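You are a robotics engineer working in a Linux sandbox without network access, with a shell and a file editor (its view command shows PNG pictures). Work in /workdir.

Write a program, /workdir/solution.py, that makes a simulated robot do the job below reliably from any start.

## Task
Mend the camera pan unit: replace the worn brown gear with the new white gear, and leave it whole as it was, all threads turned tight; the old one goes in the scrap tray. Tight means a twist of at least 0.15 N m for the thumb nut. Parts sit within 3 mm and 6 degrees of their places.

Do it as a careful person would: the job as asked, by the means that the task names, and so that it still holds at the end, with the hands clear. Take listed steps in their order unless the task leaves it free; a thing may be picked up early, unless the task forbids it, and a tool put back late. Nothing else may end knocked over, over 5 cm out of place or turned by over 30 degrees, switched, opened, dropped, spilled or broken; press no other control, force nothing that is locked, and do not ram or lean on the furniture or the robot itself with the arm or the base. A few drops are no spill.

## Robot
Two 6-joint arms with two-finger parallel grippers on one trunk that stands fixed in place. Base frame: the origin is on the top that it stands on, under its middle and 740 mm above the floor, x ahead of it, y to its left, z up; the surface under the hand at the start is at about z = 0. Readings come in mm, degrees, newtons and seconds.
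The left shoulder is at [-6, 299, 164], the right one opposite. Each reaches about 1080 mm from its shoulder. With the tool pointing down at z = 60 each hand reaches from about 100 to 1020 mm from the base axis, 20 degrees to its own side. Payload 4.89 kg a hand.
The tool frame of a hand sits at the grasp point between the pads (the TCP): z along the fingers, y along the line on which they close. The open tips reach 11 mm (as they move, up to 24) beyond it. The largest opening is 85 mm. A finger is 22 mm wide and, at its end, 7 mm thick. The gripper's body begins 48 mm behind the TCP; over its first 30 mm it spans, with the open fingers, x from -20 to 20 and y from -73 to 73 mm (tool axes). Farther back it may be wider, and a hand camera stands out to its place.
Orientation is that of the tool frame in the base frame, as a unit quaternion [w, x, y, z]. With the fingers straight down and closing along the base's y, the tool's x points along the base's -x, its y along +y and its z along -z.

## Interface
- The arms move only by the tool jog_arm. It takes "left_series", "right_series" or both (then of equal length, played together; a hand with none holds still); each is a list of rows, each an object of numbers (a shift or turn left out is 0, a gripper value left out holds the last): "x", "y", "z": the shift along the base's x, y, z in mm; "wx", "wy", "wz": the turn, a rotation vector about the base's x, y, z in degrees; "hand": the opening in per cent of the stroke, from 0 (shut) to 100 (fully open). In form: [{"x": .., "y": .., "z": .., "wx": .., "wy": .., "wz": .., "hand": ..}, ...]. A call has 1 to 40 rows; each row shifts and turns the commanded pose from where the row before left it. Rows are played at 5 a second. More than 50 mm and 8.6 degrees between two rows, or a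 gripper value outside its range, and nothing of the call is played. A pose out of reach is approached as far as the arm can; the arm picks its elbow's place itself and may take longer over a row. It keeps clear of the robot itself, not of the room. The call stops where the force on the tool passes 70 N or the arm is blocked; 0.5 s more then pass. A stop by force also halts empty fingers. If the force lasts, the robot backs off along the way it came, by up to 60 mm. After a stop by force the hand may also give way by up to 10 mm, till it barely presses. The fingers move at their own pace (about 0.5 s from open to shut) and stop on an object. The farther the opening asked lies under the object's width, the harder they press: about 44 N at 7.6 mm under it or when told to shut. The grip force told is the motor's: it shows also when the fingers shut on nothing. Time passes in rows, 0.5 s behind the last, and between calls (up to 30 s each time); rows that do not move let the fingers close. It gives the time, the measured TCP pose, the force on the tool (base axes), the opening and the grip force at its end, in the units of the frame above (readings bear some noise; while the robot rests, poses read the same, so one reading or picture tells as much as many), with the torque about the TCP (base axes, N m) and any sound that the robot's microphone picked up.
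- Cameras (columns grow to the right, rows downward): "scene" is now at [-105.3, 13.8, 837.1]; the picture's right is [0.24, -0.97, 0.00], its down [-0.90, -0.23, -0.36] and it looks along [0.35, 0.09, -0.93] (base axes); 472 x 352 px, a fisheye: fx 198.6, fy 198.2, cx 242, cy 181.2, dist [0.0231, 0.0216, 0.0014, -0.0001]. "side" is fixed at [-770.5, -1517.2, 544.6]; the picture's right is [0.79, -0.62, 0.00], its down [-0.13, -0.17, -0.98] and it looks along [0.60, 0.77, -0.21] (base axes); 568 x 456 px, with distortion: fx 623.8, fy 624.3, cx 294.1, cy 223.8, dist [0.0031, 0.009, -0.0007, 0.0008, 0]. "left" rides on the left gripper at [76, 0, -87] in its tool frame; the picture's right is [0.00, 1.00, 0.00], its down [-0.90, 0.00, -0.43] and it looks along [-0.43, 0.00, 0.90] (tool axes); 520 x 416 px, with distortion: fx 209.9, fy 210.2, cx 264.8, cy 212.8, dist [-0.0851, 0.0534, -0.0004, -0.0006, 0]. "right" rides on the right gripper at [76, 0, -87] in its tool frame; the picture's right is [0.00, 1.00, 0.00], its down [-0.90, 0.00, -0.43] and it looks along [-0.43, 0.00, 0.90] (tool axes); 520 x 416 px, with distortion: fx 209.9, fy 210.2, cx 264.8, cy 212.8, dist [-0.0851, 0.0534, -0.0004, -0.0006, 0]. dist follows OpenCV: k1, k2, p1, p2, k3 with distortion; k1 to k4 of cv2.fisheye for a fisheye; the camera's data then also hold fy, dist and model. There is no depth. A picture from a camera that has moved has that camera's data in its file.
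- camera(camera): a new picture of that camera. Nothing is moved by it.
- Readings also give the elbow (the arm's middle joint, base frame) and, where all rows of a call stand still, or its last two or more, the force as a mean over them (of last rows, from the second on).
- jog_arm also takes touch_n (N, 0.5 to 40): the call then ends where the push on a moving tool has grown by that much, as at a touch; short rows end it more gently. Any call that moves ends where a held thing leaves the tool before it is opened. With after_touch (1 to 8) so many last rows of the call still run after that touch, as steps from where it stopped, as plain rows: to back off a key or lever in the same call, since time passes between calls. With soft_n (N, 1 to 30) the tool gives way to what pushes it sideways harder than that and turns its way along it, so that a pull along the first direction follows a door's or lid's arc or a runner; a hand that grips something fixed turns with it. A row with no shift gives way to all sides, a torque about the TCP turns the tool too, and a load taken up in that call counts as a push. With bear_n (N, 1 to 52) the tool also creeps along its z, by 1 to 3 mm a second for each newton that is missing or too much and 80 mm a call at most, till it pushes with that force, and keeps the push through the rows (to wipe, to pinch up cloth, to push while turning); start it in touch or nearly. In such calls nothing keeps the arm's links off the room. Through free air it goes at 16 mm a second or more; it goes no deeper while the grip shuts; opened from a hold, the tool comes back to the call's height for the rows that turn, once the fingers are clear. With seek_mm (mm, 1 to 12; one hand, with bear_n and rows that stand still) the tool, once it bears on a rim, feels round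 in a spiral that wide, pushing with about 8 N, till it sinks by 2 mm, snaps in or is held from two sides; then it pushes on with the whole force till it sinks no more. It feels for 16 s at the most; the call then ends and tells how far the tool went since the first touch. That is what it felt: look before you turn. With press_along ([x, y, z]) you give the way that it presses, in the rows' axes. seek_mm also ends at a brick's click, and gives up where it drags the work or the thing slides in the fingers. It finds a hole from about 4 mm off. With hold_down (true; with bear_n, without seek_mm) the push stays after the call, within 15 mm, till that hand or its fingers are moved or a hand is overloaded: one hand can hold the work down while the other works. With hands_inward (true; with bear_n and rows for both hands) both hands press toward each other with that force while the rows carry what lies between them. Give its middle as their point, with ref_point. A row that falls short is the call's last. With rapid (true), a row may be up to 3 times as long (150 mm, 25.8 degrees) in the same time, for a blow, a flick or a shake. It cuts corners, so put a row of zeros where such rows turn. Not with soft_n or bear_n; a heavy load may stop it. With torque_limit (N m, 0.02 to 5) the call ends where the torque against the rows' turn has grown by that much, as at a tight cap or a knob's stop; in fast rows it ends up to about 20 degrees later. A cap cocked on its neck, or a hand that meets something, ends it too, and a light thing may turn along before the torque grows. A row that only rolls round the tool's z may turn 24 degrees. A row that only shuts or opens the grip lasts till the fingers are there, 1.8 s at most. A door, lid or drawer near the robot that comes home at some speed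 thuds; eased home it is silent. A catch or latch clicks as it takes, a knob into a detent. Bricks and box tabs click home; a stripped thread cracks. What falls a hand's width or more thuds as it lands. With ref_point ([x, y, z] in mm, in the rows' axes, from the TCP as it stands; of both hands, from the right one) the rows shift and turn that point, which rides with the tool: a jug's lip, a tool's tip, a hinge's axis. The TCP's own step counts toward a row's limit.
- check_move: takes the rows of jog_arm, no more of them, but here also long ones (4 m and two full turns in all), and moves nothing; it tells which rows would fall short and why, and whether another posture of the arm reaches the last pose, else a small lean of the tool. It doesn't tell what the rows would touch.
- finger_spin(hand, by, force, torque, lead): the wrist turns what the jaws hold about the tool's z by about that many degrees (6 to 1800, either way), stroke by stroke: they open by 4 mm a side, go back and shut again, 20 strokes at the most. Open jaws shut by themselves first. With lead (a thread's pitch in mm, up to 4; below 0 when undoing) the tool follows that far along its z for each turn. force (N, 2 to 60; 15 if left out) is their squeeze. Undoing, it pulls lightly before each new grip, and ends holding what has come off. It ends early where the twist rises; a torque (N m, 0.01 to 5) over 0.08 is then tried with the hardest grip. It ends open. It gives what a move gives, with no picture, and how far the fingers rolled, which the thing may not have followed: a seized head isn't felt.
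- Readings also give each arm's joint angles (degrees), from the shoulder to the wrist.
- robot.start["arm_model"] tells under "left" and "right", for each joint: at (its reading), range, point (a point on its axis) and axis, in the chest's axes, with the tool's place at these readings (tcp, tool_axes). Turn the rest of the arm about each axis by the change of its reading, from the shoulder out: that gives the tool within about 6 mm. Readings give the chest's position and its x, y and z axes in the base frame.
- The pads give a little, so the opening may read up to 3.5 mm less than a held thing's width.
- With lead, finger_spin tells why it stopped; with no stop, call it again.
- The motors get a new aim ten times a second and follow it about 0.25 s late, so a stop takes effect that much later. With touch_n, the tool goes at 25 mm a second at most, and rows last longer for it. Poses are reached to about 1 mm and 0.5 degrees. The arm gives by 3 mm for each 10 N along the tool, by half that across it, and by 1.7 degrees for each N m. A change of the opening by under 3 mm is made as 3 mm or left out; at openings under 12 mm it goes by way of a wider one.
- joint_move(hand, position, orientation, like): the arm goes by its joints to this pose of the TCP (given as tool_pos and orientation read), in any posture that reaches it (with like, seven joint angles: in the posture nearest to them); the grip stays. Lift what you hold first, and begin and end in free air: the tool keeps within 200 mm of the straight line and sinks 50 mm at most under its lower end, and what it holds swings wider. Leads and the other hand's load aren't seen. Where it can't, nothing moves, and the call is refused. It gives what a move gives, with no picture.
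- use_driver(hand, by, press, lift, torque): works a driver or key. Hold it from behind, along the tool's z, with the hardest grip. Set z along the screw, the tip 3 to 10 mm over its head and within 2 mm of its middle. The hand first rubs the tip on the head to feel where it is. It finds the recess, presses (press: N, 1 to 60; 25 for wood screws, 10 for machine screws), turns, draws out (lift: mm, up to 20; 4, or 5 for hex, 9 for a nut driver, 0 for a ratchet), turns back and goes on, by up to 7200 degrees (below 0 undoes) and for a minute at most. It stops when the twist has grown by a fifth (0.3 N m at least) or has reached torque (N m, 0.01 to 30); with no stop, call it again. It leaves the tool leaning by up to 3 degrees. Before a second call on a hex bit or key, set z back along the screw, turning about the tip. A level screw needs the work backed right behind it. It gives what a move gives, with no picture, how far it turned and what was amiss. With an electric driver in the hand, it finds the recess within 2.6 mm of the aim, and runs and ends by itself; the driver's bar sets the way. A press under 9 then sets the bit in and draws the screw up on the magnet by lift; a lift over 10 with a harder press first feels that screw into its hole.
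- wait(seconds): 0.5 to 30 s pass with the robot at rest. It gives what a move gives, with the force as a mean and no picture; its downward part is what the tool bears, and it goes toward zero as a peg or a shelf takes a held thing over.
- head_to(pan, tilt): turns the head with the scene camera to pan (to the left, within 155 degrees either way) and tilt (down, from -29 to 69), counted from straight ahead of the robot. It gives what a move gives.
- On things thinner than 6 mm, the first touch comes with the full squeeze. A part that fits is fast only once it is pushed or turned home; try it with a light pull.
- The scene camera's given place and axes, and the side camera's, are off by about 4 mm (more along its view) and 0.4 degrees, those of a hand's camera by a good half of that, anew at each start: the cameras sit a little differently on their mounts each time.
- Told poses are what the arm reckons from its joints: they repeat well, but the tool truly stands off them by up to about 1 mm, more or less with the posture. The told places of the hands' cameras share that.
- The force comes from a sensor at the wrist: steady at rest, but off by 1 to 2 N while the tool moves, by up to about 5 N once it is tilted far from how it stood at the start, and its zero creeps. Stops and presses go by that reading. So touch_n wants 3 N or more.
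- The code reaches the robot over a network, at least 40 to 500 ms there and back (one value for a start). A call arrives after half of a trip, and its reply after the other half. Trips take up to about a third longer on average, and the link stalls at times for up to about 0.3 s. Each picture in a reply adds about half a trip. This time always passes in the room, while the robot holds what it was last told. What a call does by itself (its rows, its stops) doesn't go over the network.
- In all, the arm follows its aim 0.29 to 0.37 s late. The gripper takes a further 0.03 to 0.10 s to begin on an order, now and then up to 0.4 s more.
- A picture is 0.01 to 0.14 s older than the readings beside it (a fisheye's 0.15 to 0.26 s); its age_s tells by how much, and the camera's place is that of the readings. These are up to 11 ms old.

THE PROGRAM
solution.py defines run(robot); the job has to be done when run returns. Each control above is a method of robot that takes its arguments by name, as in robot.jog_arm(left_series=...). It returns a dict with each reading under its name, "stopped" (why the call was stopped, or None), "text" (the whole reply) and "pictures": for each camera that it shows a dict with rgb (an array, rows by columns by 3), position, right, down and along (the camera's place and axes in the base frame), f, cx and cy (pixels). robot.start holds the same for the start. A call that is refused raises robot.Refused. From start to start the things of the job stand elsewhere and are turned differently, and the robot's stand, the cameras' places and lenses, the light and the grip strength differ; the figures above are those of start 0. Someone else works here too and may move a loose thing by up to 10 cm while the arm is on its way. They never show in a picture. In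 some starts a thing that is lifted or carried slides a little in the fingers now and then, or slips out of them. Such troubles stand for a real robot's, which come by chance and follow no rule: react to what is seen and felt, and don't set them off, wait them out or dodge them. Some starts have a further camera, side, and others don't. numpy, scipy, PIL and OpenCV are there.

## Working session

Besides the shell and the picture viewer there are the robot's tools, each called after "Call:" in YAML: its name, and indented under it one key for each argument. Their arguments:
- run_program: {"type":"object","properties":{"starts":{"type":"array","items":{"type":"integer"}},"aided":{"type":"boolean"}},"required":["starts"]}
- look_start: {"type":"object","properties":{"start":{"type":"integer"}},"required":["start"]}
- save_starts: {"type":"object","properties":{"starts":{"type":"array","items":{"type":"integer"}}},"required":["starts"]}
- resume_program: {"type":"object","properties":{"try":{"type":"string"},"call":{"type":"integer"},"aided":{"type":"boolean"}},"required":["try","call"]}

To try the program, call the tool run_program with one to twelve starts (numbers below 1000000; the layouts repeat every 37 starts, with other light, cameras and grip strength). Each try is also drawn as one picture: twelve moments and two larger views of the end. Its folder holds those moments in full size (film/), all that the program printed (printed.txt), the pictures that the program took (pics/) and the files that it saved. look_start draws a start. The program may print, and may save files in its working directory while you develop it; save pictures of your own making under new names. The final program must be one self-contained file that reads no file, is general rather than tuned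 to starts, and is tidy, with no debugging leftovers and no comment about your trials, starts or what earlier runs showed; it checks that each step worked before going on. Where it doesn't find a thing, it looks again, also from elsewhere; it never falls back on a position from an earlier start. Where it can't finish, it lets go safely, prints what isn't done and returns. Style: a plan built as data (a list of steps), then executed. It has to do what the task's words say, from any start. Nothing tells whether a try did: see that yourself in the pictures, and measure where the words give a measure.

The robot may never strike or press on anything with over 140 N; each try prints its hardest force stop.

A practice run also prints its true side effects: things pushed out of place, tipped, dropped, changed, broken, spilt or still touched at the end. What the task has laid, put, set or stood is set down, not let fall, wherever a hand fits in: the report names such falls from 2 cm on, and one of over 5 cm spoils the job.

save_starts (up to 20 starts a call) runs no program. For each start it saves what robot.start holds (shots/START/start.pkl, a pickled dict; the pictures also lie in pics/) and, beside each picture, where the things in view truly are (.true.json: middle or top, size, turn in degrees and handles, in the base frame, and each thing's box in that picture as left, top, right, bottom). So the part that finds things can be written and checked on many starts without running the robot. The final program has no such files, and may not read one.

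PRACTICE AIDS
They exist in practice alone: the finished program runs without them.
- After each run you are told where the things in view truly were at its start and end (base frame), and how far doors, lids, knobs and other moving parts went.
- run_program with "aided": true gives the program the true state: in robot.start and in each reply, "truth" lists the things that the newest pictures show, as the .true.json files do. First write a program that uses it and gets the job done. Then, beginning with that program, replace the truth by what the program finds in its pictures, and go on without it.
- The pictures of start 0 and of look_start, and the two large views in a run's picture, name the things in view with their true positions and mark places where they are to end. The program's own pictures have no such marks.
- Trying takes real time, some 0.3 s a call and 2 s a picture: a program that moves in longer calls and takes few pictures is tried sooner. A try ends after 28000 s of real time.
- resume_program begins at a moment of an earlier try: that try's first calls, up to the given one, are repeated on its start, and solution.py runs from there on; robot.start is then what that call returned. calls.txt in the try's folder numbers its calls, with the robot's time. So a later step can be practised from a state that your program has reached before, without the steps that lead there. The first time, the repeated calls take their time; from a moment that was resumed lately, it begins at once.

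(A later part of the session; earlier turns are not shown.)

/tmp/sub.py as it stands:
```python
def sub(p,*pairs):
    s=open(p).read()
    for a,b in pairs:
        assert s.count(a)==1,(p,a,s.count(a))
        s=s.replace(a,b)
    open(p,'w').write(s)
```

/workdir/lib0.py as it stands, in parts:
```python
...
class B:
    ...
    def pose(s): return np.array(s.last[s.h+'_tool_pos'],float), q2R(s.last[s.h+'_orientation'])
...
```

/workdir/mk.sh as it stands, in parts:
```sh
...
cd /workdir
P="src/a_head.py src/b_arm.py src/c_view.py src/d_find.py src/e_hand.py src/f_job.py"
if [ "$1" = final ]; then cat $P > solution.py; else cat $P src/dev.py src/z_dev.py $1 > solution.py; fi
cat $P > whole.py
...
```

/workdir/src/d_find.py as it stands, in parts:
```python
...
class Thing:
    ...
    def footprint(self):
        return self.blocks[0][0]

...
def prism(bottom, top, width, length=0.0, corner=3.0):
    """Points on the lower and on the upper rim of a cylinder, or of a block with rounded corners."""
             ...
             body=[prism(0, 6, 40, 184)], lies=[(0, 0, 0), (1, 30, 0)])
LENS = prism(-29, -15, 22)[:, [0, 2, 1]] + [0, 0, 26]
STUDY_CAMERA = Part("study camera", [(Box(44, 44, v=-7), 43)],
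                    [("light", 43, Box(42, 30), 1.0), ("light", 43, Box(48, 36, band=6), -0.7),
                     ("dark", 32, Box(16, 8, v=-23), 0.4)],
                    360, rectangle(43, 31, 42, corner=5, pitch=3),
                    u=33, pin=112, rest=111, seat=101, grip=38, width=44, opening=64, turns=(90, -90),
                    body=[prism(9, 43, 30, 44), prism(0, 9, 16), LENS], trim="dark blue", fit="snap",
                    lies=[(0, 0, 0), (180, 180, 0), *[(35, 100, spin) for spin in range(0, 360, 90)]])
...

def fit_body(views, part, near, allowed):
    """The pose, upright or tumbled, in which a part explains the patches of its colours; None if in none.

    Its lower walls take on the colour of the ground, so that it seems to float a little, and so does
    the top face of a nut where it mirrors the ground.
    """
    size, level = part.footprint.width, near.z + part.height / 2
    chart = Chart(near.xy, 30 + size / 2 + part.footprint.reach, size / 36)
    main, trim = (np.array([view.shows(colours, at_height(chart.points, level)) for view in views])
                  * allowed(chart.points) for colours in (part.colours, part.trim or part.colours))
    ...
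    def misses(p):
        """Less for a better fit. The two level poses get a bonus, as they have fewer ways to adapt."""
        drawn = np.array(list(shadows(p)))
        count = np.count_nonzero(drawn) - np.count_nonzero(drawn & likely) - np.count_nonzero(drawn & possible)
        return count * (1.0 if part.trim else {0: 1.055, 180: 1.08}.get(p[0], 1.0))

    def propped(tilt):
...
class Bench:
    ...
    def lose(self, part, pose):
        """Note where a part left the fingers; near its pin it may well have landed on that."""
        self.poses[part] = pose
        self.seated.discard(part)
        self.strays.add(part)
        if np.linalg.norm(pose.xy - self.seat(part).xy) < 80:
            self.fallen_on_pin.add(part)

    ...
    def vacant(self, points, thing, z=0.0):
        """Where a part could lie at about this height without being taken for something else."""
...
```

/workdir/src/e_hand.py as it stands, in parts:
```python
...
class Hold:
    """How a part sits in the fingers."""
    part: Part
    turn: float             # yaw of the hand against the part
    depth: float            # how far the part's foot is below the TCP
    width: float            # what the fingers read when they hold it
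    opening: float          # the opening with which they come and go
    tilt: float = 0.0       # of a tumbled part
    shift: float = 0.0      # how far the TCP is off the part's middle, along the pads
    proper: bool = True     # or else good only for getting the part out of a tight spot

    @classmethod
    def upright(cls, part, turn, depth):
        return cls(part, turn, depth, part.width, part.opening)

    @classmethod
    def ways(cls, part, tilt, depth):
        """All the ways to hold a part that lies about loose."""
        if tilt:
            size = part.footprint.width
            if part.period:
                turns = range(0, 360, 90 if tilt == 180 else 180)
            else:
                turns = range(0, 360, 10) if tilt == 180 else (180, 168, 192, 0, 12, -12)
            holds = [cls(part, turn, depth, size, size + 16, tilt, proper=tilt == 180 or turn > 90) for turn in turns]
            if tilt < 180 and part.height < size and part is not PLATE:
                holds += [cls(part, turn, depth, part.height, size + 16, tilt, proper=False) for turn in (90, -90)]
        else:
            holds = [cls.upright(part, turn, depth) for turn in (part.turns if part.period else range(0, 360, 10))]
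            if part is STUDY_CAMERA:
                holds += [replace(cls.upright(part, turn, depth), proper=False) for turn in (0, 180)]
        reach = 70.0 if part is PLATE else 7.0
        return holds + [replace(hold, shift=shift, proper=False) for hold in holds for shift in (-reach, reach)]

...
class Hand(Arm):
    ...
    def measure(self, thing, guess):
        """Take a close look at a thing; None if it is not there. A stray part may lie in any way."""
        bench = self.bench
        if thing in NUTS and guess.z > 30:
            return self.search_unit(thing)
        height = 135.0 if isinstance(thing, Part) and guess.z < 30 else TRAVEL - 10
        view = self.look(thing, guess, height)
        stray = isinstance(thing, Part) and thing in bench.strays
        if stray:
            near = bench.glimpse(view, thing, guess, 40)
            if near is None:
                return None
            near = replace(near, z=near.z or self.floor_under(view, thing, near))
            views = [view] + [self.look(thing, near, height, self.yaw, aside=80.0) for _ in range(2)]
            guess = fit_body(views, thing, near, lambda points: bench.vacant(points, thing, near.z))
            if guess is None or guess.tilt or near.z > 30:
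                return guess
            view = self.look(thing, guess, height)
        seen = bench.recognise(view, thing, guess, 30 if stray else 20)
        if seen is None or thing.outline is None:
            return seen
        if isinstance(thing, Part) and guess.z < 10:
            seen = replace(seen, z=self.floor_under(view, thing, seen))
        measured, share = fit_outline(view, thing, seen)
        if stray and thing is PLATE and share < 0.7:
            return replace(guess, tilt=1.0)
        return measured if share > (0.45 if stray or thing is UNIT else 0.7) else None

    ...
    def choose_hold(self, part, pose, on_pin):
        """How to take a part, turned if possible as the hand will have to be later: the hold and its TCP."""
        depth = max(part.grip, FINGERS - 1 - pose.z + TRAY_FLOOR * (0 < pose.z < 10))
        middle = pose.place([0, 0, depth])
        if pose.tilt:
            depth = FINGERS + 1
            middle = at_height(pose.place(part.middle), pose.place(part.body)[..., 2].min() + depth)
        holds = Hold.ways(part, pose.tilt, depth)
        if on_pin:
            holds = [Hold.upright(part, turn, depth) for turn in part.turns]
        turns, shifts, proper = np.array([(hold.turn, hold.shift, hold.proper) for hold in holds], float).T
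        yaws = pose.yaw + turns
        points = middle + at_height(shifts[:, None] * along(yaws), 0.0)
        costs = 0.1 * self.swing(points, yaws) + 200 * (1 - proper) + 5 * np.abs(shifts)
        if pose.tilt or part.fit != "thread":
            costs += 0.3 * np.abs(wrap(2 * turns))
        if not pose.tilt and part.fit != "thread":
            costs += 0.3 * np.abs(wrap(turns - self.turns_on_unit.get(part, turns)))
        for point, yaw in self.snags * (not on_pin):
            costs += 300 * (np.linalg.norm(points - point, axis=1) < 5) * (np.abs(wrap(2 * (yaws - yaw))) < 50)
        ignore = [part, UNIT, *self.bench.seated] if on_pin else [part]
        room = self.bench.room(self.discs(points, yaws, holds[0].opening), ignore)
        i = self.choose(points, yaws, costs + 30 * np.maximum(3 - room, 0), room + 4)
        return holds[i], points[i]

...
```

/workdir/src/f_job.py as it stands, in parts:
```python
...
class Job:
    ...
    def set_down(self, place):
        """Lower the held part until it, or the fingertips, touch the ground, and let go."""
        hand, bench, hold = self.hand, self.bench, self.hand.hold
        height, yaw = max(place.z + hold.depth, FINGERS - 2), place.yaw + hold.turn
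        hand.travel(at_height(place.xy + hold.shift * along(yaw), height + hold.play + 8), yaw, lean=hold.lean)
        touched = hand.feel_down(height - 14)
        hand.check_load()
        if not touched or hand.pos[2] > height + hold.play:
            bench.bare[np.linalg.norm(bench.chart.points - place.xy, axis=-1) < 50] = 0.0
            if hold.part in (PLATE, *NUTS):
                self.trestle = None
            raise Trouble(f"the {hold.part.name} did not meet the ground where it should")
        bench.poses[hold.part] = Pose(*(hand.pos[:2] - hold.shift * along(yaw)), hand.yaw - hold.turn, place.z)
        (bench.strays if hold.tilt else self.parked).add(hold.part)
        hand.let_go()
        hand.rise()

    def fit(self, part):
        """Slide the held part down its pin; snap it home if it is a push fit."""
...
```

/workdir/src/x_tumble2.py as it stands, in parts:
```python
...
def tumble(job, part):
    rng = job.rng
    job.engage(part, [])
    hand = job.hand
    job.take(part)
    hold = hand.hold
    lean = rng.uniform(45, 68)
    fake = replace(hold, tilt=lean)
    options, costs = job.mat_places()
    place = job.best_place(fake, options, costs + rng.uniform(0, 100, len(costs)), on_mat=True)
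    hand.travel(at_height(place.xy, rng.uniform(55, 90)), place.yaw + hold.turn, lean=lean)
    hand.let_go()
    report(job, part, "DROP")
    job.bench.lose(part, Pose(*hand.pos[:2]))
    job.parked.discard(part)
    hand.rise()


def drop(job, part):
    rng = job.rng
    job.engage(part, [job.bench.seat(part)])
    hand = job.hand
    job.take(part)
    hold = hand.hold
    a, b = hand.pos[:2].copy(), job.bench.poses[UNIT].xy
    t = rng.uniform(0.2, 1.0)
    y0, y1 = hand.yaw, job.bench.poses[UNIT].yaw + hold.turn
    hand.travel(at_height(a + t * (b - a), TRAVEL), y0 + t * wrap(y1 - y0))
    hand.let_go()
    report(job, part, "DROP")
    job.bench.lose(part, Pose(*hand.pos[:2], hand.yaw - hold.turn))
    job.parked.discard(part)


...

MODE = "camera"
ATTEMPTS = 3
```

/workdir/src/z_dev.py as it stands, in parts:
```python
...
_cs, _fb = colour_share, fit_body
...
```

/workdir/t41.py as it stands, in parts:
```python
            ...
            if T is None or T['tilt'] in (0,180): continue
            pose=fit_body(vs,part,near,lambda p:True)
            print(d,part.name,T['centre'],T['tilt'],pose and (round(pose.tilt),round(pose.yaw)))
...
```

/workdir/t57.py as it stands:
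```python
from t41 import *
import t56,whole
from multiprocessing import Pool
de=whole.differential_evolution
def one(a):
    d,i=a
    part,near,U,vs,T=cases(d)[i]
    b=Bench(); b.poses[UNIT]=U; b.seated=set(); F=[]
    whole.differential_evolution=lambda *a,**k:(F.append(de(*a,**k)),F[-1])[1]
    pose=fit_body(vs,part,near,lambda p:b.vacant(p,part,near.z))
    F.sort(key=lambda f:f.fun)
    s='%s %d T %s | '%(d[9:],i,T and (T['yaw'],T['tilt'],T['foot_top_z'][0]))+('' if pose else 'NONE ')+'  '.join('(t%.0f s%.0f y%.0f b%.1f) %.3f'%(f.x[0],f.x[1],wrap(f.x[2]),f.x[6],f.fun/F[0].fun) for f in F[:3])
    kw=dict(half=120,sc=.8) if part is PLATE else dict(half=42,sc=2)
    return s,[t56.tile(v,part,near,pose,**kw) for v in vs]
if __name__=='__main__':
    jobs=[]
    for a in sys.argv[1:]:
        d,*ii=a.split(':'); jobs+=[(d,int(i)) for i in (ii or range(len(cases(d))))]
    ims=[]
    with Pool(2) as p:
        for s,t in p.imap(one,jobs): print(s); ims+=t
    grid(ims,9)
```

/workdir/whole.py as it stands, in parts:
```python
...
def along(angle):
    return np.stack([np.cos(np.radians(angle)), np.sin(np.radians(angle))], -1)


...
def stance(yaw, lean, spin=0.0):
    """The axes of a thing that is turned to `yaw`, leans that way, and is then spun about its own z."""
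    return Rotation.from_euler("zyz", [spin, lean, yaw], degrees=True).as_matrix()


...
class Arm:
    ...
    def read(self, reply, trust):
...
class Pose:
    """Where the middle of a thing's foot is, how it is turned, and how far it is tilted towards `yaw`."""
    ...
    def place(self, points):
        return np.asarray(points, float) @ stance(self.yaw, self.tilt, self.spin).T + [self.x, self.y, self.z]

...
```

```bash
cd /workdir && python3 - <<'E'
from sub import sub
sub('src/d_find.py',
("LENS = prism(-29, -15, 22)[:, [0, 2, 1]] + [0, 0, 26]","LENS = prism(-29, -15, 19)[:, [0, 2, 1]] + [0, 0, 28]"),
("body=[prism(9, 43, 30, 44), prism(0, 9, 16), LENS], trim=\"dark blue\"","body=[prism(12, 43, 31, 44), prism(0, 12, 19), LENS], trim=\"dark\""),
("def fit_body(views, part, near, allowed):","def fit_body(views, part, near, allowed, last):"),
("""        \"\"\"Less for a better fit. The two level poses get a bonus, as they have fewer ways to adapt.\"\"\"
""","""        \"\"\"Less for a better fit. The two level poses get a bonus, as they have fewer ways to adapt.

        The study camera's lens looks much like its socket, so there the pose nearer to the last one gets it.
        \"\"\"
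"""),
("""        return count * (1.0 if part.trim else {0: 1.055, 180: 1.08}.get(p[0], 1.0))
""","""        if part is STUDY_CAMERA:
            return count * (1 + 0.04 * np.sum(stance(p[2], p[0], p[1]) * stance(last.yaw, last.tilt, last.spin)))
        return count * {0: 1.055, 180: 1.08}.get(p[0], 1.0)
"""))
sub('src/e_hand.py',
("""    tilt: float = 0.0       # of a tumbled part
""","""    tilt: float = 0.0       # of a tumbled part
    spin: float = 0.0
"""),
("""    def ways(cls, part, tilt, depth):
        \"\"\"All the ways to hold a part that lies about loose.\"\"\"
        if tilt:
            size = part.footprint.width
""","""    def ways(cls, part, pose, depth):
        \"\"\"All the ways to hold a part that lies about loose.\"\"\"
        if pose.tilt:
            size, tilt = part.footprint.width, pose.tilt
"""),
("""            holds = [cls(part, turn, depth, size, size + 16, tilt, proper=tilt == 180 or turn > 90) for turn in turns]
""","""            across = cls(part, 0.0, depth, size, size + 16, tilt, pose.spin)
            holds = [replace(across, turn=turn, proper=tilt == 180 or turn > 90) for turn in turns]
"""),
("[cls(part, turn, depth, part.height, size + 16, tilt, proper=False) for turn in (90, -90)]","[replace(across, turn=turn, width=part.height, proper=False) for turn in (90, -90)]"),
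("holds = Hold.ways(part, pose.tilt, depth)","holds = Hold.ways(part, pose, depth)"),
("guess = fit_body(views, thing, near, lambda points: bench.vacant(points, thing, near.z))","guess = fit_body(views, thing, near, lambda xy: bench.vacant(xy, thing, near.z), bench.poses[thing])"))
sub('src/f_job.py',
("""        bench.poses[hold.part] = Pose(*(hand.pos[:2] - hold.shift * along(yaw)), hand.yaw - hold.turn, place.z)
""","""        bench.poses[hold.part] = Pose(*(hand.pos[:2] - hold.shift * along(yaw)), hand.yaw - hold.turn, place.z,
                                      hold.tilt - hold.lean, hold.spin)
"""))
sub('src/z_dev.py',("def fit_body(views, part, near, allowed):\n    r = _fb(views, part, near, allowed)","def fit_body(views, part, near, allowed, last):\n    r = _fb(views, part, near, allowed, last)"))
for f in ('t41.py','t43.py','t56.py','t57.py'):
    s=open(f).read().replace("near.z))","near.z),near)").replace("lambda p:True)","lambda p:True,near)"); open(f,'w').write(s)
sub('src/x_tumble2.py',('MODE = "camera"','MODE = "plate"'),("job.bench.lose(part, Pose(*hand.pos[:2]))","job.bench.lose(part, Pose(*hand.pos[:2], hand.yaw - hold.turn))"))
E
grep -n "bench.lose\|\.lose(" src/[ef]_*.py; ./mk.sh src/x_tumble2.py; ls -d runs/03[0-5]* | wc -l; time python3 t43.py runs/033_* runs/034_* | cut -c1-140
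```

```text
src/e_hand.py:288:            self.bench.lose(hold.part, Pose(*self.pos[:2], self.yaw - hold.turn))
src/f_job.py:79:            self.bench.lose(part, replace(self.bench.seat(part), z=0.0))
src/f_job.py:90:            self.bench.lose(nut, replace(loose, z=0.0))
src/f_job.py:281:                bench.lose(part, replace(seat, z=0.0))
1733 solution.py
40
033_start15 spacer       true tilt   0 -> (0, 180) err [-0.00  0.00  0.00]  up 0.977 down 1.000 side 0.898
033_start19 thumb nut at true tilt  90 -> (90, 342) err [ 1.00 -0.00 -0.00]  up 0.915 down 0.873 side 1.000
033_start19 thumb nut at true tilt   0 -> (0, 0) err [ 0.00 -0.00  0.00]  up 1.000 down 0.910 side 0.982
033_start19 new white ge true tilt   0 -> (0, 0) err [0.00 0.00 0.00]  up 1.000 down 0.812 side 0.808
033_start19 new white ge true tilt   0 -> (0, 0) err [ 0.00 -0.00  0.00]  up 1.000 down 0.821 side 0.762
033_start19 new white ge true tilt   0 -> (0, 0) err [ 1.00 -0.00  0.00]  up 1.000 down 0.806 side 0.775
033_start19 new white ge true tilt   0 -> (0, 0) err [-0.00  0.00  0.00]  up 1.000 down 0.791 side 0.772
033_start19 blue gear    true tilt   0 -> (0, 0) err [ 0.00 -0.00  0.00]  up 1.000 down 0.794 side 0.738
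033_start19 spacer       true tilt   0 -> (0, 180) err [ 0.00 -0.00  0.00]  up 0.977 down 1.000 side 0.869
033_start21 blue gear    true tilt   0 -> (0, 0) err [ 0.00 -1.00  0.00]  up 1.000 down 0.779 side 0.743
033_start21 blue gear    true tilt   0 -> (0, 0) err [-0.00 -0.00  0.00]  up 1.000 down 0.780 side 0.727
033_start21 thumb nut at true tilt   0 -> (0, 0) err [ 0.00 -0.00  0.00]  up 1.000 down 0.932 side 0.962
033_start4 thumb nut at true tilt   0 -> (0, 0) err [1.00 1.00 0.00]  up 1.000 down 0.861 side 0.931
033_start4 thumb nut at true tilt   0 -> (54, 21) err [ 12.00   0.00 -42.00]  up 0.091 down -0.011 side 1.000
033_start9 brass output true tilt   0 -> (0, 0) err [-0.00  0.00  0.00]  up 1.000 down 0.261 side 0.678
034_start12 thumb nut at true tilt   0 -> (0, 0) err [-0.00  0.00  0.00]  up 1.000 down 0.917 side 0.964
034_start12 brass output true tilt   0 -> (0, 0) err [ 0.00 -0.00  0.00]  up 1.000 down 0.317 side 0.664
034_start15 spacer       true tilt   0 -> (0, 180) err [-0.00 -0.00  0.00]  up 0.977 down 1.000 side 0.902
034_start15 blue gear    true tilt  41 -> (43, 64) err [-0.00  1.00 -0.00]  up 0.881 down 0.959 side 1.000
034_start15 blue gear    true tilt   0 -> (0, 0) err [ 0.00 -0.00  0.00]  up 1.000 down 0.796 side 0.769
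034_start15 blue gear    true tilt   0 -> (0, 0) err [1.00 0.00 0.00]  up 1.000 down 0.806 side 0.766
034_start15 new white ge true tilt   0 -> (0, 0) err [-1.00 -0.00  0.00]  up 1.000 down 0.905 side 0.899
034_start15 blue gear    true tilt 180 -> (180, 0) err [ 1.00 -1.00  0.00]  up 0.847 down 1.000 side 0.889
034_start15 blue gear    true tilt 135 -> (134, 244) err [-1.00 -0.00 -0.00]  up 0.883 down 0.947 side 1.000
034_start15 blue gear    true tilt   0 -> (0, 0) err [ 1.00 -1.00  0.00]  up 1.000 down 0.794 side 0.771
034_start15 spacer       true tilt   0 -> (0, 180) err [ 0.00 -0.00  0.00]  up 0.977 down 1.000 side 0.897
034_start15 spacer       true tilt   0 -> (0, 180) err [ 0.00 -0.00  0.00]  up 0.977 down 1.000 side 0.897
034_start19 thumb nut at true tilt  90 -> (85, 194) err [-0.00 -1.00  0.00]  up 0.924 down 0.925 side 1.000
034_start19 thumb nut at true tilt   0 -> (0, 0) err [ 0.00 -0.00  0.00]  up 1.000 down 0.900 side 0.987
034_start19 new white ge true tilt   0 -> (0, 0) err [ 1.00 -0.00  0.00]  up 1.000 down 0.808 side 0.797
034_start19 new white ge true tilt   0 -> (0, 0) err [-0.00 -1.00  0.00]  up 1.000 down 0.939 side 0.898
034_start19 new white ge true tilt   0 -> (0, 0) err [ 1.00 -1.00  0.00]  up 1.000 down 0.847 side 0.823
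034_start19 blue gear    true tilt   0 -> (0, 0) err [0.00 0.00 0.00]  up 1.000 down 0.807 side 0.764
034_start19 spacer       true tilt   0 -> (0, 180) err [1.00 0.00 0.00]  up 0.977 down 1.000 side 0.883
034_start19 thumb nut at true tilt  90 -> (88, 0) err [ 1.00 -1.00 -0.00]  up 0.912 down 0.917 side 1.000
034_start33 thumb nut at true tilt   0 -> (0, 0) err [-0.00  0.00  0.00]  up 1.000 down 0.906 side 0.970
034_start33 blue gear    true tilt   0 -> (0, 0) err [0.00 0.00 0.00]  up 1.000 down 0.796 side 0.789
034_start33 worn brown g true tilt  28 -> (0, 0) err [-1.00 -5.00 -8.00]  up 1.000 down 0.982 side 0.964
034_start33 worn brown g true tilt  28 -> (0, 0) err [ 0.00 -5.00 -8.00]  up 1.000 down 0.983 side 0.961
034_start33 brass output true tilt 111 -> (114, 213) err [-1.00  0.00  1.00]  up 0.532 down 0.049 side 1.000
034_start33 brass output true tilt   0 -> (0, 0) err [1.00 0.00 0.00]  up 1.000 down 0.236 side 0.619
034_start33 brass output true tilt   0 -> (0, 0) err [0.00 0.00 0.00]  up 1.000 down 0.263 side 0.606
034_start33 spacer       true tilt   0 -> (0, 180) err [0.00 0.00 0.00]  up 0.977 down 1.000 side 0.901
034_start4 worn brown g true tilt 130 -> (133, 176) err [-1.00 -0.00 -0.00]  up 0.773 down 0.897 side 1.000
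034_start4 worn brown g true tilt   0 -> (0, 0) err [1.00 1.00 0.00]  up 1.000 down 0.740 side 0.761
034_start4 thumb nut at true tilt  90 -> (93, 172) err [1.00 1.00 0.00]  up 0.970 down 0.944 side 1.000
034_start4 thumb nut at true tilt   0 -> (0, 0) err [1.00 0.00 0.00]  up 1.000 down 0.901 side 0.968
034_start4 thumb nut at true tilt   0 -> (0, 0) err [1.00 0.00 0.00]  up 1.000 down 0.858 side 0.936
034_start9 thumb nut at true tilt   0 -> (0, 0) err [-0.00  0.00  0.00]  up 1.000 down 0.937 side 0.976
034_start9 thumb nut at true tilt   0 -> (0, 0) err [-0.00 -0.00  0.00]  up 1.000 down 0.926 side 0.973
034_start9 thumb nut at true tilt   0 -> (0, 0) err [-0.00  1.00  0.00]  up 1.000 down 0.937 side 0.965
034_start9 thumb nut at true tilt 180 -> (180, 0) err [-1.00  1.00  0.00]  up 0.947 down 1.000 side 0.918
034_start9 thumb nut at true tilt  61 -> (70, 239) err [0.00 1.00 1.00]  up 0.465 down 0.516 side 1.000
034_start9 thumb nut at true tilt   0 -> (0, 0) err [-1.00  0.00  0.00]  up 1.000 down 0.935 side 0.972
034_start9 spacer       true tilt   0 -> (0, 180) err [-1.00  1.00  0.00]  up 0.977 down 1.000 side 0.868
034_start9 blue gear    true tilt   0 -> (0, 0) err [-0.00  0.00  0.00]  up 1.000 down 0.879 side 0.894
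real	1m4.946s
user	1m51.205s
sys	0m2.388s
```

Call:
run_program:
  starts: [0,4,6,8,11,14,16,18]
  aided: true

```text
start 0: the program ran to its end; ended at 657 s after 189 calls; force stops 0; side effects: none; picture: runs/044_start0/film.png
truly, at the start (base frame, mm): pan unit housing middle [167.0, -79.0, 48.0], turned -59.0 degrees; white gear middle [189.0, 235.0, 15.0], turned -129.0 degrees; blue gear middle [168.0, -81.0, 65.0], turned -59.0 degrees; brass output gear middle [184.0, -108.0, 87.0], turned -59.0 degrees; bearing plate middle [167.0, -79.0, 81.0], turned -59.0 degrees; thumb nut middle [128.0, -12.0, 92.0], turned -59.0 degrees; study camera middle [179.0, -111.0, 123.0], turned -59.0 degrees; worn brown gear middle [153.0, -56.0, 57.0], turned -59.0 degrees; pan scrap top [349.0, -318.0, 4.0], turned -90.0 degrees; pan unit leaflet middle [482.0, -2.0, 133.0], turned -93.0 degrees; scrap tray middle [349.0, -318.0, 9.0], turned -90.0 degrees
truly, at the end (base frame, mm): pan unit housing middle [165.0, -81.0, 48.0], turned -60.0 degrees; white gear middle [189.0, 235.0, 15.0], turned -129.0 degrees; blue gear middle [166.0, -82.0, 65.0], turned -60.0 degrees; brass output gear middle [182.0, -109.0, 87.0], turned -60.0 degrees; orange spacer middle [152.0, -57.0, 72.0], turned -60.0 degrees; bearing plate middle [202.0, -23.0, 3.0], turned -59.0 degrees; thumb nut middle [308.0, 128.0, 9.0], turned -60.0 degrees; thumb nut middle [213.0, 73.0, 9.0], turned -59.0 degrees; study camera middle [279.0, -62.0, 22.0], turned -9.0 degrees; worn brown gear middle [152.0, -57.0, 57.0], turned -60.0 degrees; pan scrap top [349.0, -318.0, 4.0], turned -90.0 degrees; pan unit leaflet middle [482.0, -2.0, 133.0], turned -93.0 degrees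; spares tray middle [189.0, 235.0, 9.0], turned -129.0 degrees; plate rest middle [45.0, -190.0, 9.0], turned -90.0 degrees; scrap tray middle [349.0, -318.0, 9.0], turned -90.0 degrees
again the bearing plate: the fingers did not close on the bearing plate
again the bearing plate: the right hand has no room or reach
again the bearing plate: the left hand has no room or reach
FAILED again the bearing plate

start 4: the program ran to its end; ended at 1089 s after 404 calls; force stops 0; side effects: none; picture: runs/044_start4/film.png
truly, at the start (base frame, mm): pan unit housing middle [234.0, 0.0, 48.0], turned -87.0 degrees; white gear middle [223.0, 213.0, 15.0], turned -84.0 degrees; blue gear middle [234.0, -2.0, 65.0], turned -87.0 degrees; brass output gear middle [236.0, -33.0, 87.0], turned -87.0 degrees; bearing plate middle [234.0, 0.0, 81.0], turned -87.0 degrees; thumb nut middle [229.0, 78.0, 92.0], turned -87.0 degrees; thumb nut middle [238.0, -78.0, 92.0], turned -87.0 degrees; study camera middle [230.0, -34.0, 123.0], turned -87.0 degrees; worn brown gear middle [232.0, 27.0, 57.0], turned -87.0 degrees; pan scrap top [149.0, -265.0, 4.0], turned -83.0 degrees; pan unit leaflet middle [520.0, 38.0, 133.0], turned -87.0 degrees; spares tray middle [223.0, 213.0, 9.0], turned -84.0 degrees
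truly, at the end (base frame, mm): pan unit housing middle [233.0, 0.0, 48.0], turned -87.0 degrees; white gear middle [223.0, 213.0, 15.0], turned -84.0 degrees; blue gear middle [233.0, -2.0, 65.0], turned -87.0 degrees; brass output gear middle [235.0, -33.0, 87.0], turned -105.0 degrees; orange spacer middle [231.0, 27.0, 72.0], turned -87.0 degrees; bearing plate middle [319.0, -180.0, 15.0], turned -120.0 degrees; thumb nut middle [291.0, -228.0, 9.0], turned -2.0 degrees; thumb nut middle [422.0, -165.0, 11.0], turned 147.0 degrees; study camera middle [134.0, -100.0, 22.0], turned -90.0 degrees; worn brown gear middle [231.0, 27.0, 57.0], turned -87.0 degrees; pan scrap top [149.0, -265.0, 4.0], turned -83.0 degrees
again the bearing plate: the fingers did not close on the bearing plate
again the bearing plate: the bearing plate slipped out of the fingers

start 6: the program ran to its end; ended at 1127 s after 366 calls; force stops 0; side effects: none; picture: runs/044_start6/film.png
truly, at the start (base frame, mm): pan unit housing middle [216.0, 53.0, 48.0], turned -130.0 degrees; white gear middle [172.0, 253.0, 15.0], turned -104.0 degrees; blue gear middle [215.0, 51.0, 65.0], turned -130.0 degrees; brass output gear middle [195.0, 28.0, 87.0], turned -130.0 degrees; bearing plate middle [216.0, 53.0, 81.0], turned -130.0 degrees; thumb nut middle [266.0, 112.0, 92.0], turned -130.0 degrees; thumb nut middle [166.0, -7.0, 92.0], turned -130.0 degrees; study camera middle [190.0, 31.0, 123.0], turned -130.0 degrees; worn brown gear middle [233.0, 73.0, 57.0], turned -130.0 degrees; pan scrap top [162.0, -242.0, 4.0], turned -101.0 degrees; pan unit leaflet middle [463.0, -84.0, 133.0], turned -95.0 degrees
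truly, at the end (base frame, mm): pan unit housing middle [216.0, 52.0, 48.0], turned -130.0 degrees; white gear middle [171.0, 255.0, 15.0], turned -104.0 degrees; blue gear middle [215.0, 50.0, 65.0], turned -131.0 degrees; brass output gear middle [195.0, 27.0, 87.0], turned -130.0 degrees; orange spacer middle [233.0, 73.0, 72.0], turned -130.0 degrees; bearing plate middle [269.0, 160.0, 14.0], turned 138.0 degrees; thumb nut middle [320.0, 186.0, 9.0], turned -60.0 degrees; thumb nut middle [320.0, 295.0, 9.0], turned -59.0 degrees; study camera middle [257.0, -55.0, 22.0], turned -150.0 degrees; worn brown gear middle [233.0, 73.0, 57.0], turned -130.0 degrees; pan scrap top [162.0, -242.0, 4.0], turned -101.0 degrees; spares tray middle [171.0, 256.0, 9.0], turned -104.0 degrees; pan unit leaflet middle [463.0, -84.0, 133.0], turned -95.0 degrees
again the bearing plate: the fingers did not close on the bearing plate
again the bearing plate: the right hand has no room or reach
again the bearing plate: the left hand has no room or reach
again the bearing plate: the right hand has no room or reach
FAILED again the bearing plate

start 8: the program ran to its end; ended at 675 s after 210 calls; force stops 0; side effects: none; picture: runs/044_start8/film.png
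truly, at the start (base frame, mm): pan unit housing middle [248.0, -164.0, 48.0], turned -110.0 degrees; white gear middle [181.0, 235.0, 15.0], turned -102.0 degrees; blue gear middle [247.0, -166.0, 65.0], turned -110.0 degrees; brass output gear middle [237.0, -196.0, 87.0], turned -110.0 degrees; bearing plate middle [248.0, -164.0, 81.0], turned -110.0 degrees; thumb nut middle [274.0, -91.0, 92.0], turned -110.0 degrees; thumb nut middle [222.0, -238.0, 92.0], turned -110.0 degrees; study camera middle [231.0, -194.0, 123.0], turned -110.0 degrees; worn brown gear middle [257.0, -139.0, 57.0], turned -110.0 degrees; pan scrap top [253.0, -381.0, 4.0], turned -120.0 degrees; pan unit leaflet middle [499.0, -156.0, 133.0], turned -97.0 degrees; scrap tray middle [253.0, -381.0, 9.0], turned -120.0 degrees
truly, at the end (base frame, mm): pan unit housing middle [247.0, -164.0, 48.0], turned -109.0 degrees; white gear middle [181.0, 235.0, 15.0], turned -102.0 degrees; blue gear middle [246.0, -166.0, 65.0], turned -109.0 degrees; brass output gear middle [236.0, -195.0, 87.0], turned -109.0 degrees; orange spacer middle [256.0, -138.0, 72.0], turned -109.0 degrees; bearing plate middle [221.0, -71.0, 47.0], turned -161.0 degrees; thumb nut middle [212.0, -8.0, 9.0], turned -148.0 degrees; thumb nut middle [308.0, 47.0, 9.0], turned 25.0 degrees; study camera middle [151.0, -95.0, 22.0], turned -98.0 degrees; worn brown gear middle [256.0, -138.0, 57.0], turned -109.0 degrees; pan scrap top [253.0, -381.0, 4.0], turned -120.0 degrees; spares tray middle [181.0, 235.0, 9.0], turned -102.0 degrees; plate rest middle [45.0, -290.0, 9.0], turned -90.0 degrees; pan unit leaflet middle [499.0, -156.0, 133.0], turned -97.0 degrees; scrap tray middle [253.0, -381.0, 9.0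], turned -120.0 degrees
again the bearing plate: the fingers did not close on the bearing plate
again the bearing plate: the left hand has no room or reach
again the bearing plate: the right hand has no room or reach
FAILED again the bearing plate

start 11: the program ran to its end; ended at 774 s after 263 calls; force stops 0; side effects: none; picture: runs/044_start11/film.png
truly, at the start (base frame, mm): pan unit housing middle [243.0, 72.0, 48.0], turned -109.0 degrees; white gear middle [287.0, 286.0, 15.0], turned -68.0 degrees; blue gear middle [242.0, 70.0, 65.0], turned -109.0 degrees; brass output gear middle [232.0, 41.0, 87.0], turned -109.0 degrees; bearing plate middle [243.0, 72.0, 81.0], turned -109.0 degrees; thumb nut middle [268.0, 146.0, 92.0], turned -109.0 degrees; thumb nut middle [217.0, -2.0, 92.0], turned -109.0 degrees; study camera middle [226.0, 43.0, 123.0], turned -109.0 degrees; worn brown gear middle [251.0, 98.0, 57.0], turned -109.0 degrees; pan scrap top [253.0, -167.0, 4.0], turned -166.0 degrees; pan unit leaflet middle [474.0, -73.0, 133.0], turned -86.0 degrees; spares tray middle [287.0, 286.0, 9.0], turned -68.0 degrees; scrap tray middle [253.0, -167.0, 9.0], turned -166.0 degrees
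truly, at the end (base frame, mm): pan unit housing middle [243.0, 71.0, 48.0], turned -109.0 degrees; white gear middle [287.0, 286.0, 15.0], turned -68.0 degrees; blue gear middle [243.0, 70.0, 65.0], turned -99.0 degrees; brass output gear middle [233.0, 39.0, 87.0], turned -113.0 degrees; orange spacer middle [252.0, 96.0, 72.0], turned -109.0 degrees; bearing plate middle [174.0, 91.0, 19.0], turned -108.0 degrees; thumb nut middle [25.0, 180.0, 9.0], turned -30.0 degrees; thumb nut middle [134.0, 179.0, 9.0], turned -179.0 degrees; study camera middle [142.0, 101.0, 22.0], turned 91.0 degrees; worn brown gear middle [253.0, 96.0, 57.0], turned -109.0 degrees; pan scrap top [253.0, -167.0, 4.0], turned -166.0 degrees; scrap tray middle [253.0, -167.0, 9.0], turned -166.0 degrees; plate rest middle [45.0, -190.0, 9.0], turned -90.0 degrees; pan unit leaflet middle [474.0, -73.0, 133.0], turned -86.0 degrees
again the bearing plate: the fingers did not close on the bearing plate
again the bearing plate: the bearing plate is not to be found
again the bearing plate: the bearing plate is not to be found
FAILED again the bearing plate

start 14: the program ran to its end; ended at 699 s after 186 calls; force stops 0; side effects: none; picture: runs/044_start14/film.png
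truly, at the start (base frame, mm): pan unit housing middle [161.0, -58.0, 48.0], turned -33.0 degrees; white gear middle [173.0, 223.0, 15.0], turned -60.0 degrees; blue gear middle [162.0, -59.0, 65.0], turned -33.0 degrees; brass output gear middle [188.0, -76.0, 87.0], turned -33.0 degrees; bearing plate middle [161.0, -58.0, 81.0], turned -33.0 degrees; thumb nut middle [226.0, -100.0, 92.0], turned -33.0 degrees; study camera middle [185.0, -81.0, 123.0], turned -33.0 degrees; worn brown gear middle [138.0, -43.0, 57.0], turned -33.0 degrees; pan scrap top [217.0, -249.0, 4.0], turned -20.0 degrees; pan unit leaflet middle [473.0, -203.0, 133.0], turned -95.0 degrees
truly, at the end (base frame, mm): pan unit housing middle [161.0, -57.0, 48.0], turned -33.0 degrees; white gear middle [173.0, 223.0, 15.0], turned -60.0 degrees; blue gear middle [162.0, -59.0, 65.0], turned -33.0 degrees; brass output gear middle [189.0, -76.0, 87.0], turned -25.0 degrees; orange spacer middle [138.0, -42.0, 72.0], turned -33.0 degrees; bearing plate middle [211.0, -15.0, 3.0], turned -34.0 degrees; thumb nut middle [320.0, 134.0, 9.0], turned 91.0 degrees; thumb nut middle [320.0, 25.0, 9.0], turned -57.0 degrees; study camera middle [224.0, 27.0, 22.0], turned 146.0 degrees; worn brown gear middle [138.0, -42.0, 57.0], turned -33.0 degrees; pan scrap top [217.0, -249.0, 4.0], turned -20.0 degrees; spares tray middle [173.0, 223.0, 9.0], turned -60.0 degrees; pan unit leaflet middle [473.0, -203.0, 133.0], turned -95.0 degrees; scrap tray middle [217.0, -249.0, 9.0], turned -20.0 degrees; plate rest middle [45.0, -290.0, 9.0], turned -90.0 degrees
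again the bearing plate: the fingers did not close on the bearing plate
again the bearing plate: the left hand has no room or reach
again the bearing plate: the right hand has no room or reach
FAILED again the bearing plate

start 16: the program ran to its end; ended at 1114 s after 387 calls; force stops 0; side effects: none; picture: runs/044_start16/film.png
truly, at the start (base frame, mm): pan unit housing middle [256.0, -56.0, 48.0], turned 104.0 degrees; white gear middle [22.0, -232.0, 15.0], turned 76.0 degrees; blue gear middle [255.0, -54.0, 65.0], turned 104.0 degrees; brass output gear middle [247.0, -24.0, 87.0], turned 104.0 degrees; bearing plate middle [256.0, -56.0, 81.0], turned 104.0 degrees; thumb nut middle [275.0, -131.0, 92.0], turned 104.0 degrees; thumb nut middle [236.0, 20.0, 92.0], turned 104.0 degrees; study camera middle [253.0, -22.0, 123.0], turned 104.0 degrees; worn brown gear middle [262.0, -82.0, 57.0], turned 104.0 degrees; pan scrap top [65.0, 169.0, 4.0], turned -144.0 degrees; plate rest middle [255.0, 190.0, 9.0], turned 90.0 degrees
truly, at the end (base frame, mm): pan unit housing middle [255.0, -56.0, 48.0], turned 105.0 degrees; white gear middle [22.0, -232.0, 15.0], turned 76.0 degrees; blue gear middle [255.0, -54.0, 65.0], turned 105.0 degrees; brass output gear middle [246.0, -23.0, 87.0], turned 107.0 degrees; orange spacer middle [262.0, -82.0, 72.0], turned 91.0 degrees; bearing plate middle [161.0, -92.0, 3.0], turned 116.0 degrees; thumb nut middle [192.0, -267.0, 9.0], turned 179.0 degrees; thumb nut middle [287.0, -213.0, 9.0], turned -179.0 degrees; study camera middle [114.0, -135.0, 22.0], turned 29.0 degrees; worn brown gear middle [262.0, -82.0, 57.0], turned 105.0 degrees; pan scrap top [65.0, 169.0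, 4.0], turned -144.0 degrees; spares tray middle [22.0, -232.0, 9.0], turned 76.0 degrees; scrap tray middle [65.0, 169.0, 9.0], turned -144.0 degrees; plate rest middle [255.0, 190.0, 9.0], turned 90.0 degrees; pan unit leaflet middle [-202.0, 69.0, 133.0], turned 94.0 degrees
again the bearing plate: the fingers did not close on the bearing plate
again the bearing plate: the fingers did not close on the bearing plate
again the bearing plate: the bearing plate slipped out of the fingers
again the bearing plate: the bearing plate slipped out of the fingers
FAILED again the bearing plate

start 18: the program ran to its end; ended at 639 s after 191 calls; force stops 0; side effects: none; picture: runs/044_start18/film.png
truly, at the start (base frame, mm): pan unit housing middle [175.0, -37.0, 48.0], turned -114.0 degrees; white gear middle [192.0, 221.0, 15.0], turned -54.0 degrees; blue gear middle [175.0, -39.0, 65.0], turned -114.0 degrees; brass output gear middle [162.0, -67.0, 87.0], turned -114.0 degrees; bearing plate middle [175.0, -37.0, 81.0], turned -114.0 degrees; thumb nut middle [207.0, 34.0, 92.0], turned -114.0 degrees; thumb nut middle [143.0, -108.0, 92.0], turned -114.0 degrees; study camera middle [156.0, -65.0, 123.0], turned -114.0 degrees; worn brown gear middle [186.0, -12.0, 57.0], turned -114.0 degrees; pan scrap top [250.0, -335.0, 4.0], turned -69.0 degrees; pan unit leaflet middle [475.0, -91.0, 133.0], turned -84.0 degrees; scrap tray middle [250.0, -335.0, 9.0], turned -69.0 degrees
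truly, at the end (base frame, mm): pan unit housing middle [174.0, -36.0, 48.0], turned -114.0 degrees; white gear middle [192.0, 221.0, 15.0], turned -54.0 degrees; blue gear middle [174.0, -38.0, 65.0], turned -114.0 degrees; brass output gear middle [161.0, -67.0, 87.0], turned -116.0 degrees; orange spacer middle [186.0, -12.0, 72.0], turned -114.0 degrees; bearing plate middle [227.0, -92.0, 3.0], turned -109.0 degrees; thumb nut middle [275.0, -180.0, 9.0], turned 1.0 degrees; thumb nut middle [173.0, -183.0, 11.0], turned 122.0 degrees; study camera middle [268.0, -86.0, 22.0], turned 63.0 degrees; worn brown gear middle [186.0, -12.0, 57.0], turned -114.0 degrees; pan scrap top [250.0, -335.0, 4.0], turned -69.0 degrees; plate rest middle [45.0, -190.0, 9.0], turned -90.0 degrees; pan unit leaflet middle [475.0, -91.0, 133.0], turned -84.0 degrees; scrap tray middle [250.0, -335.0, 9.0], turned -69.0 degrees; spares tray middle [192.0, 221.0, 9.0], turned -54.0 degrees
again the bearing plate: the fingers did not close on the bearing plate
again the bearing plate: the left hand has no room or reach
again the bearing plate: the right hand has no room or reach
FAILED again the bearing plate
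```

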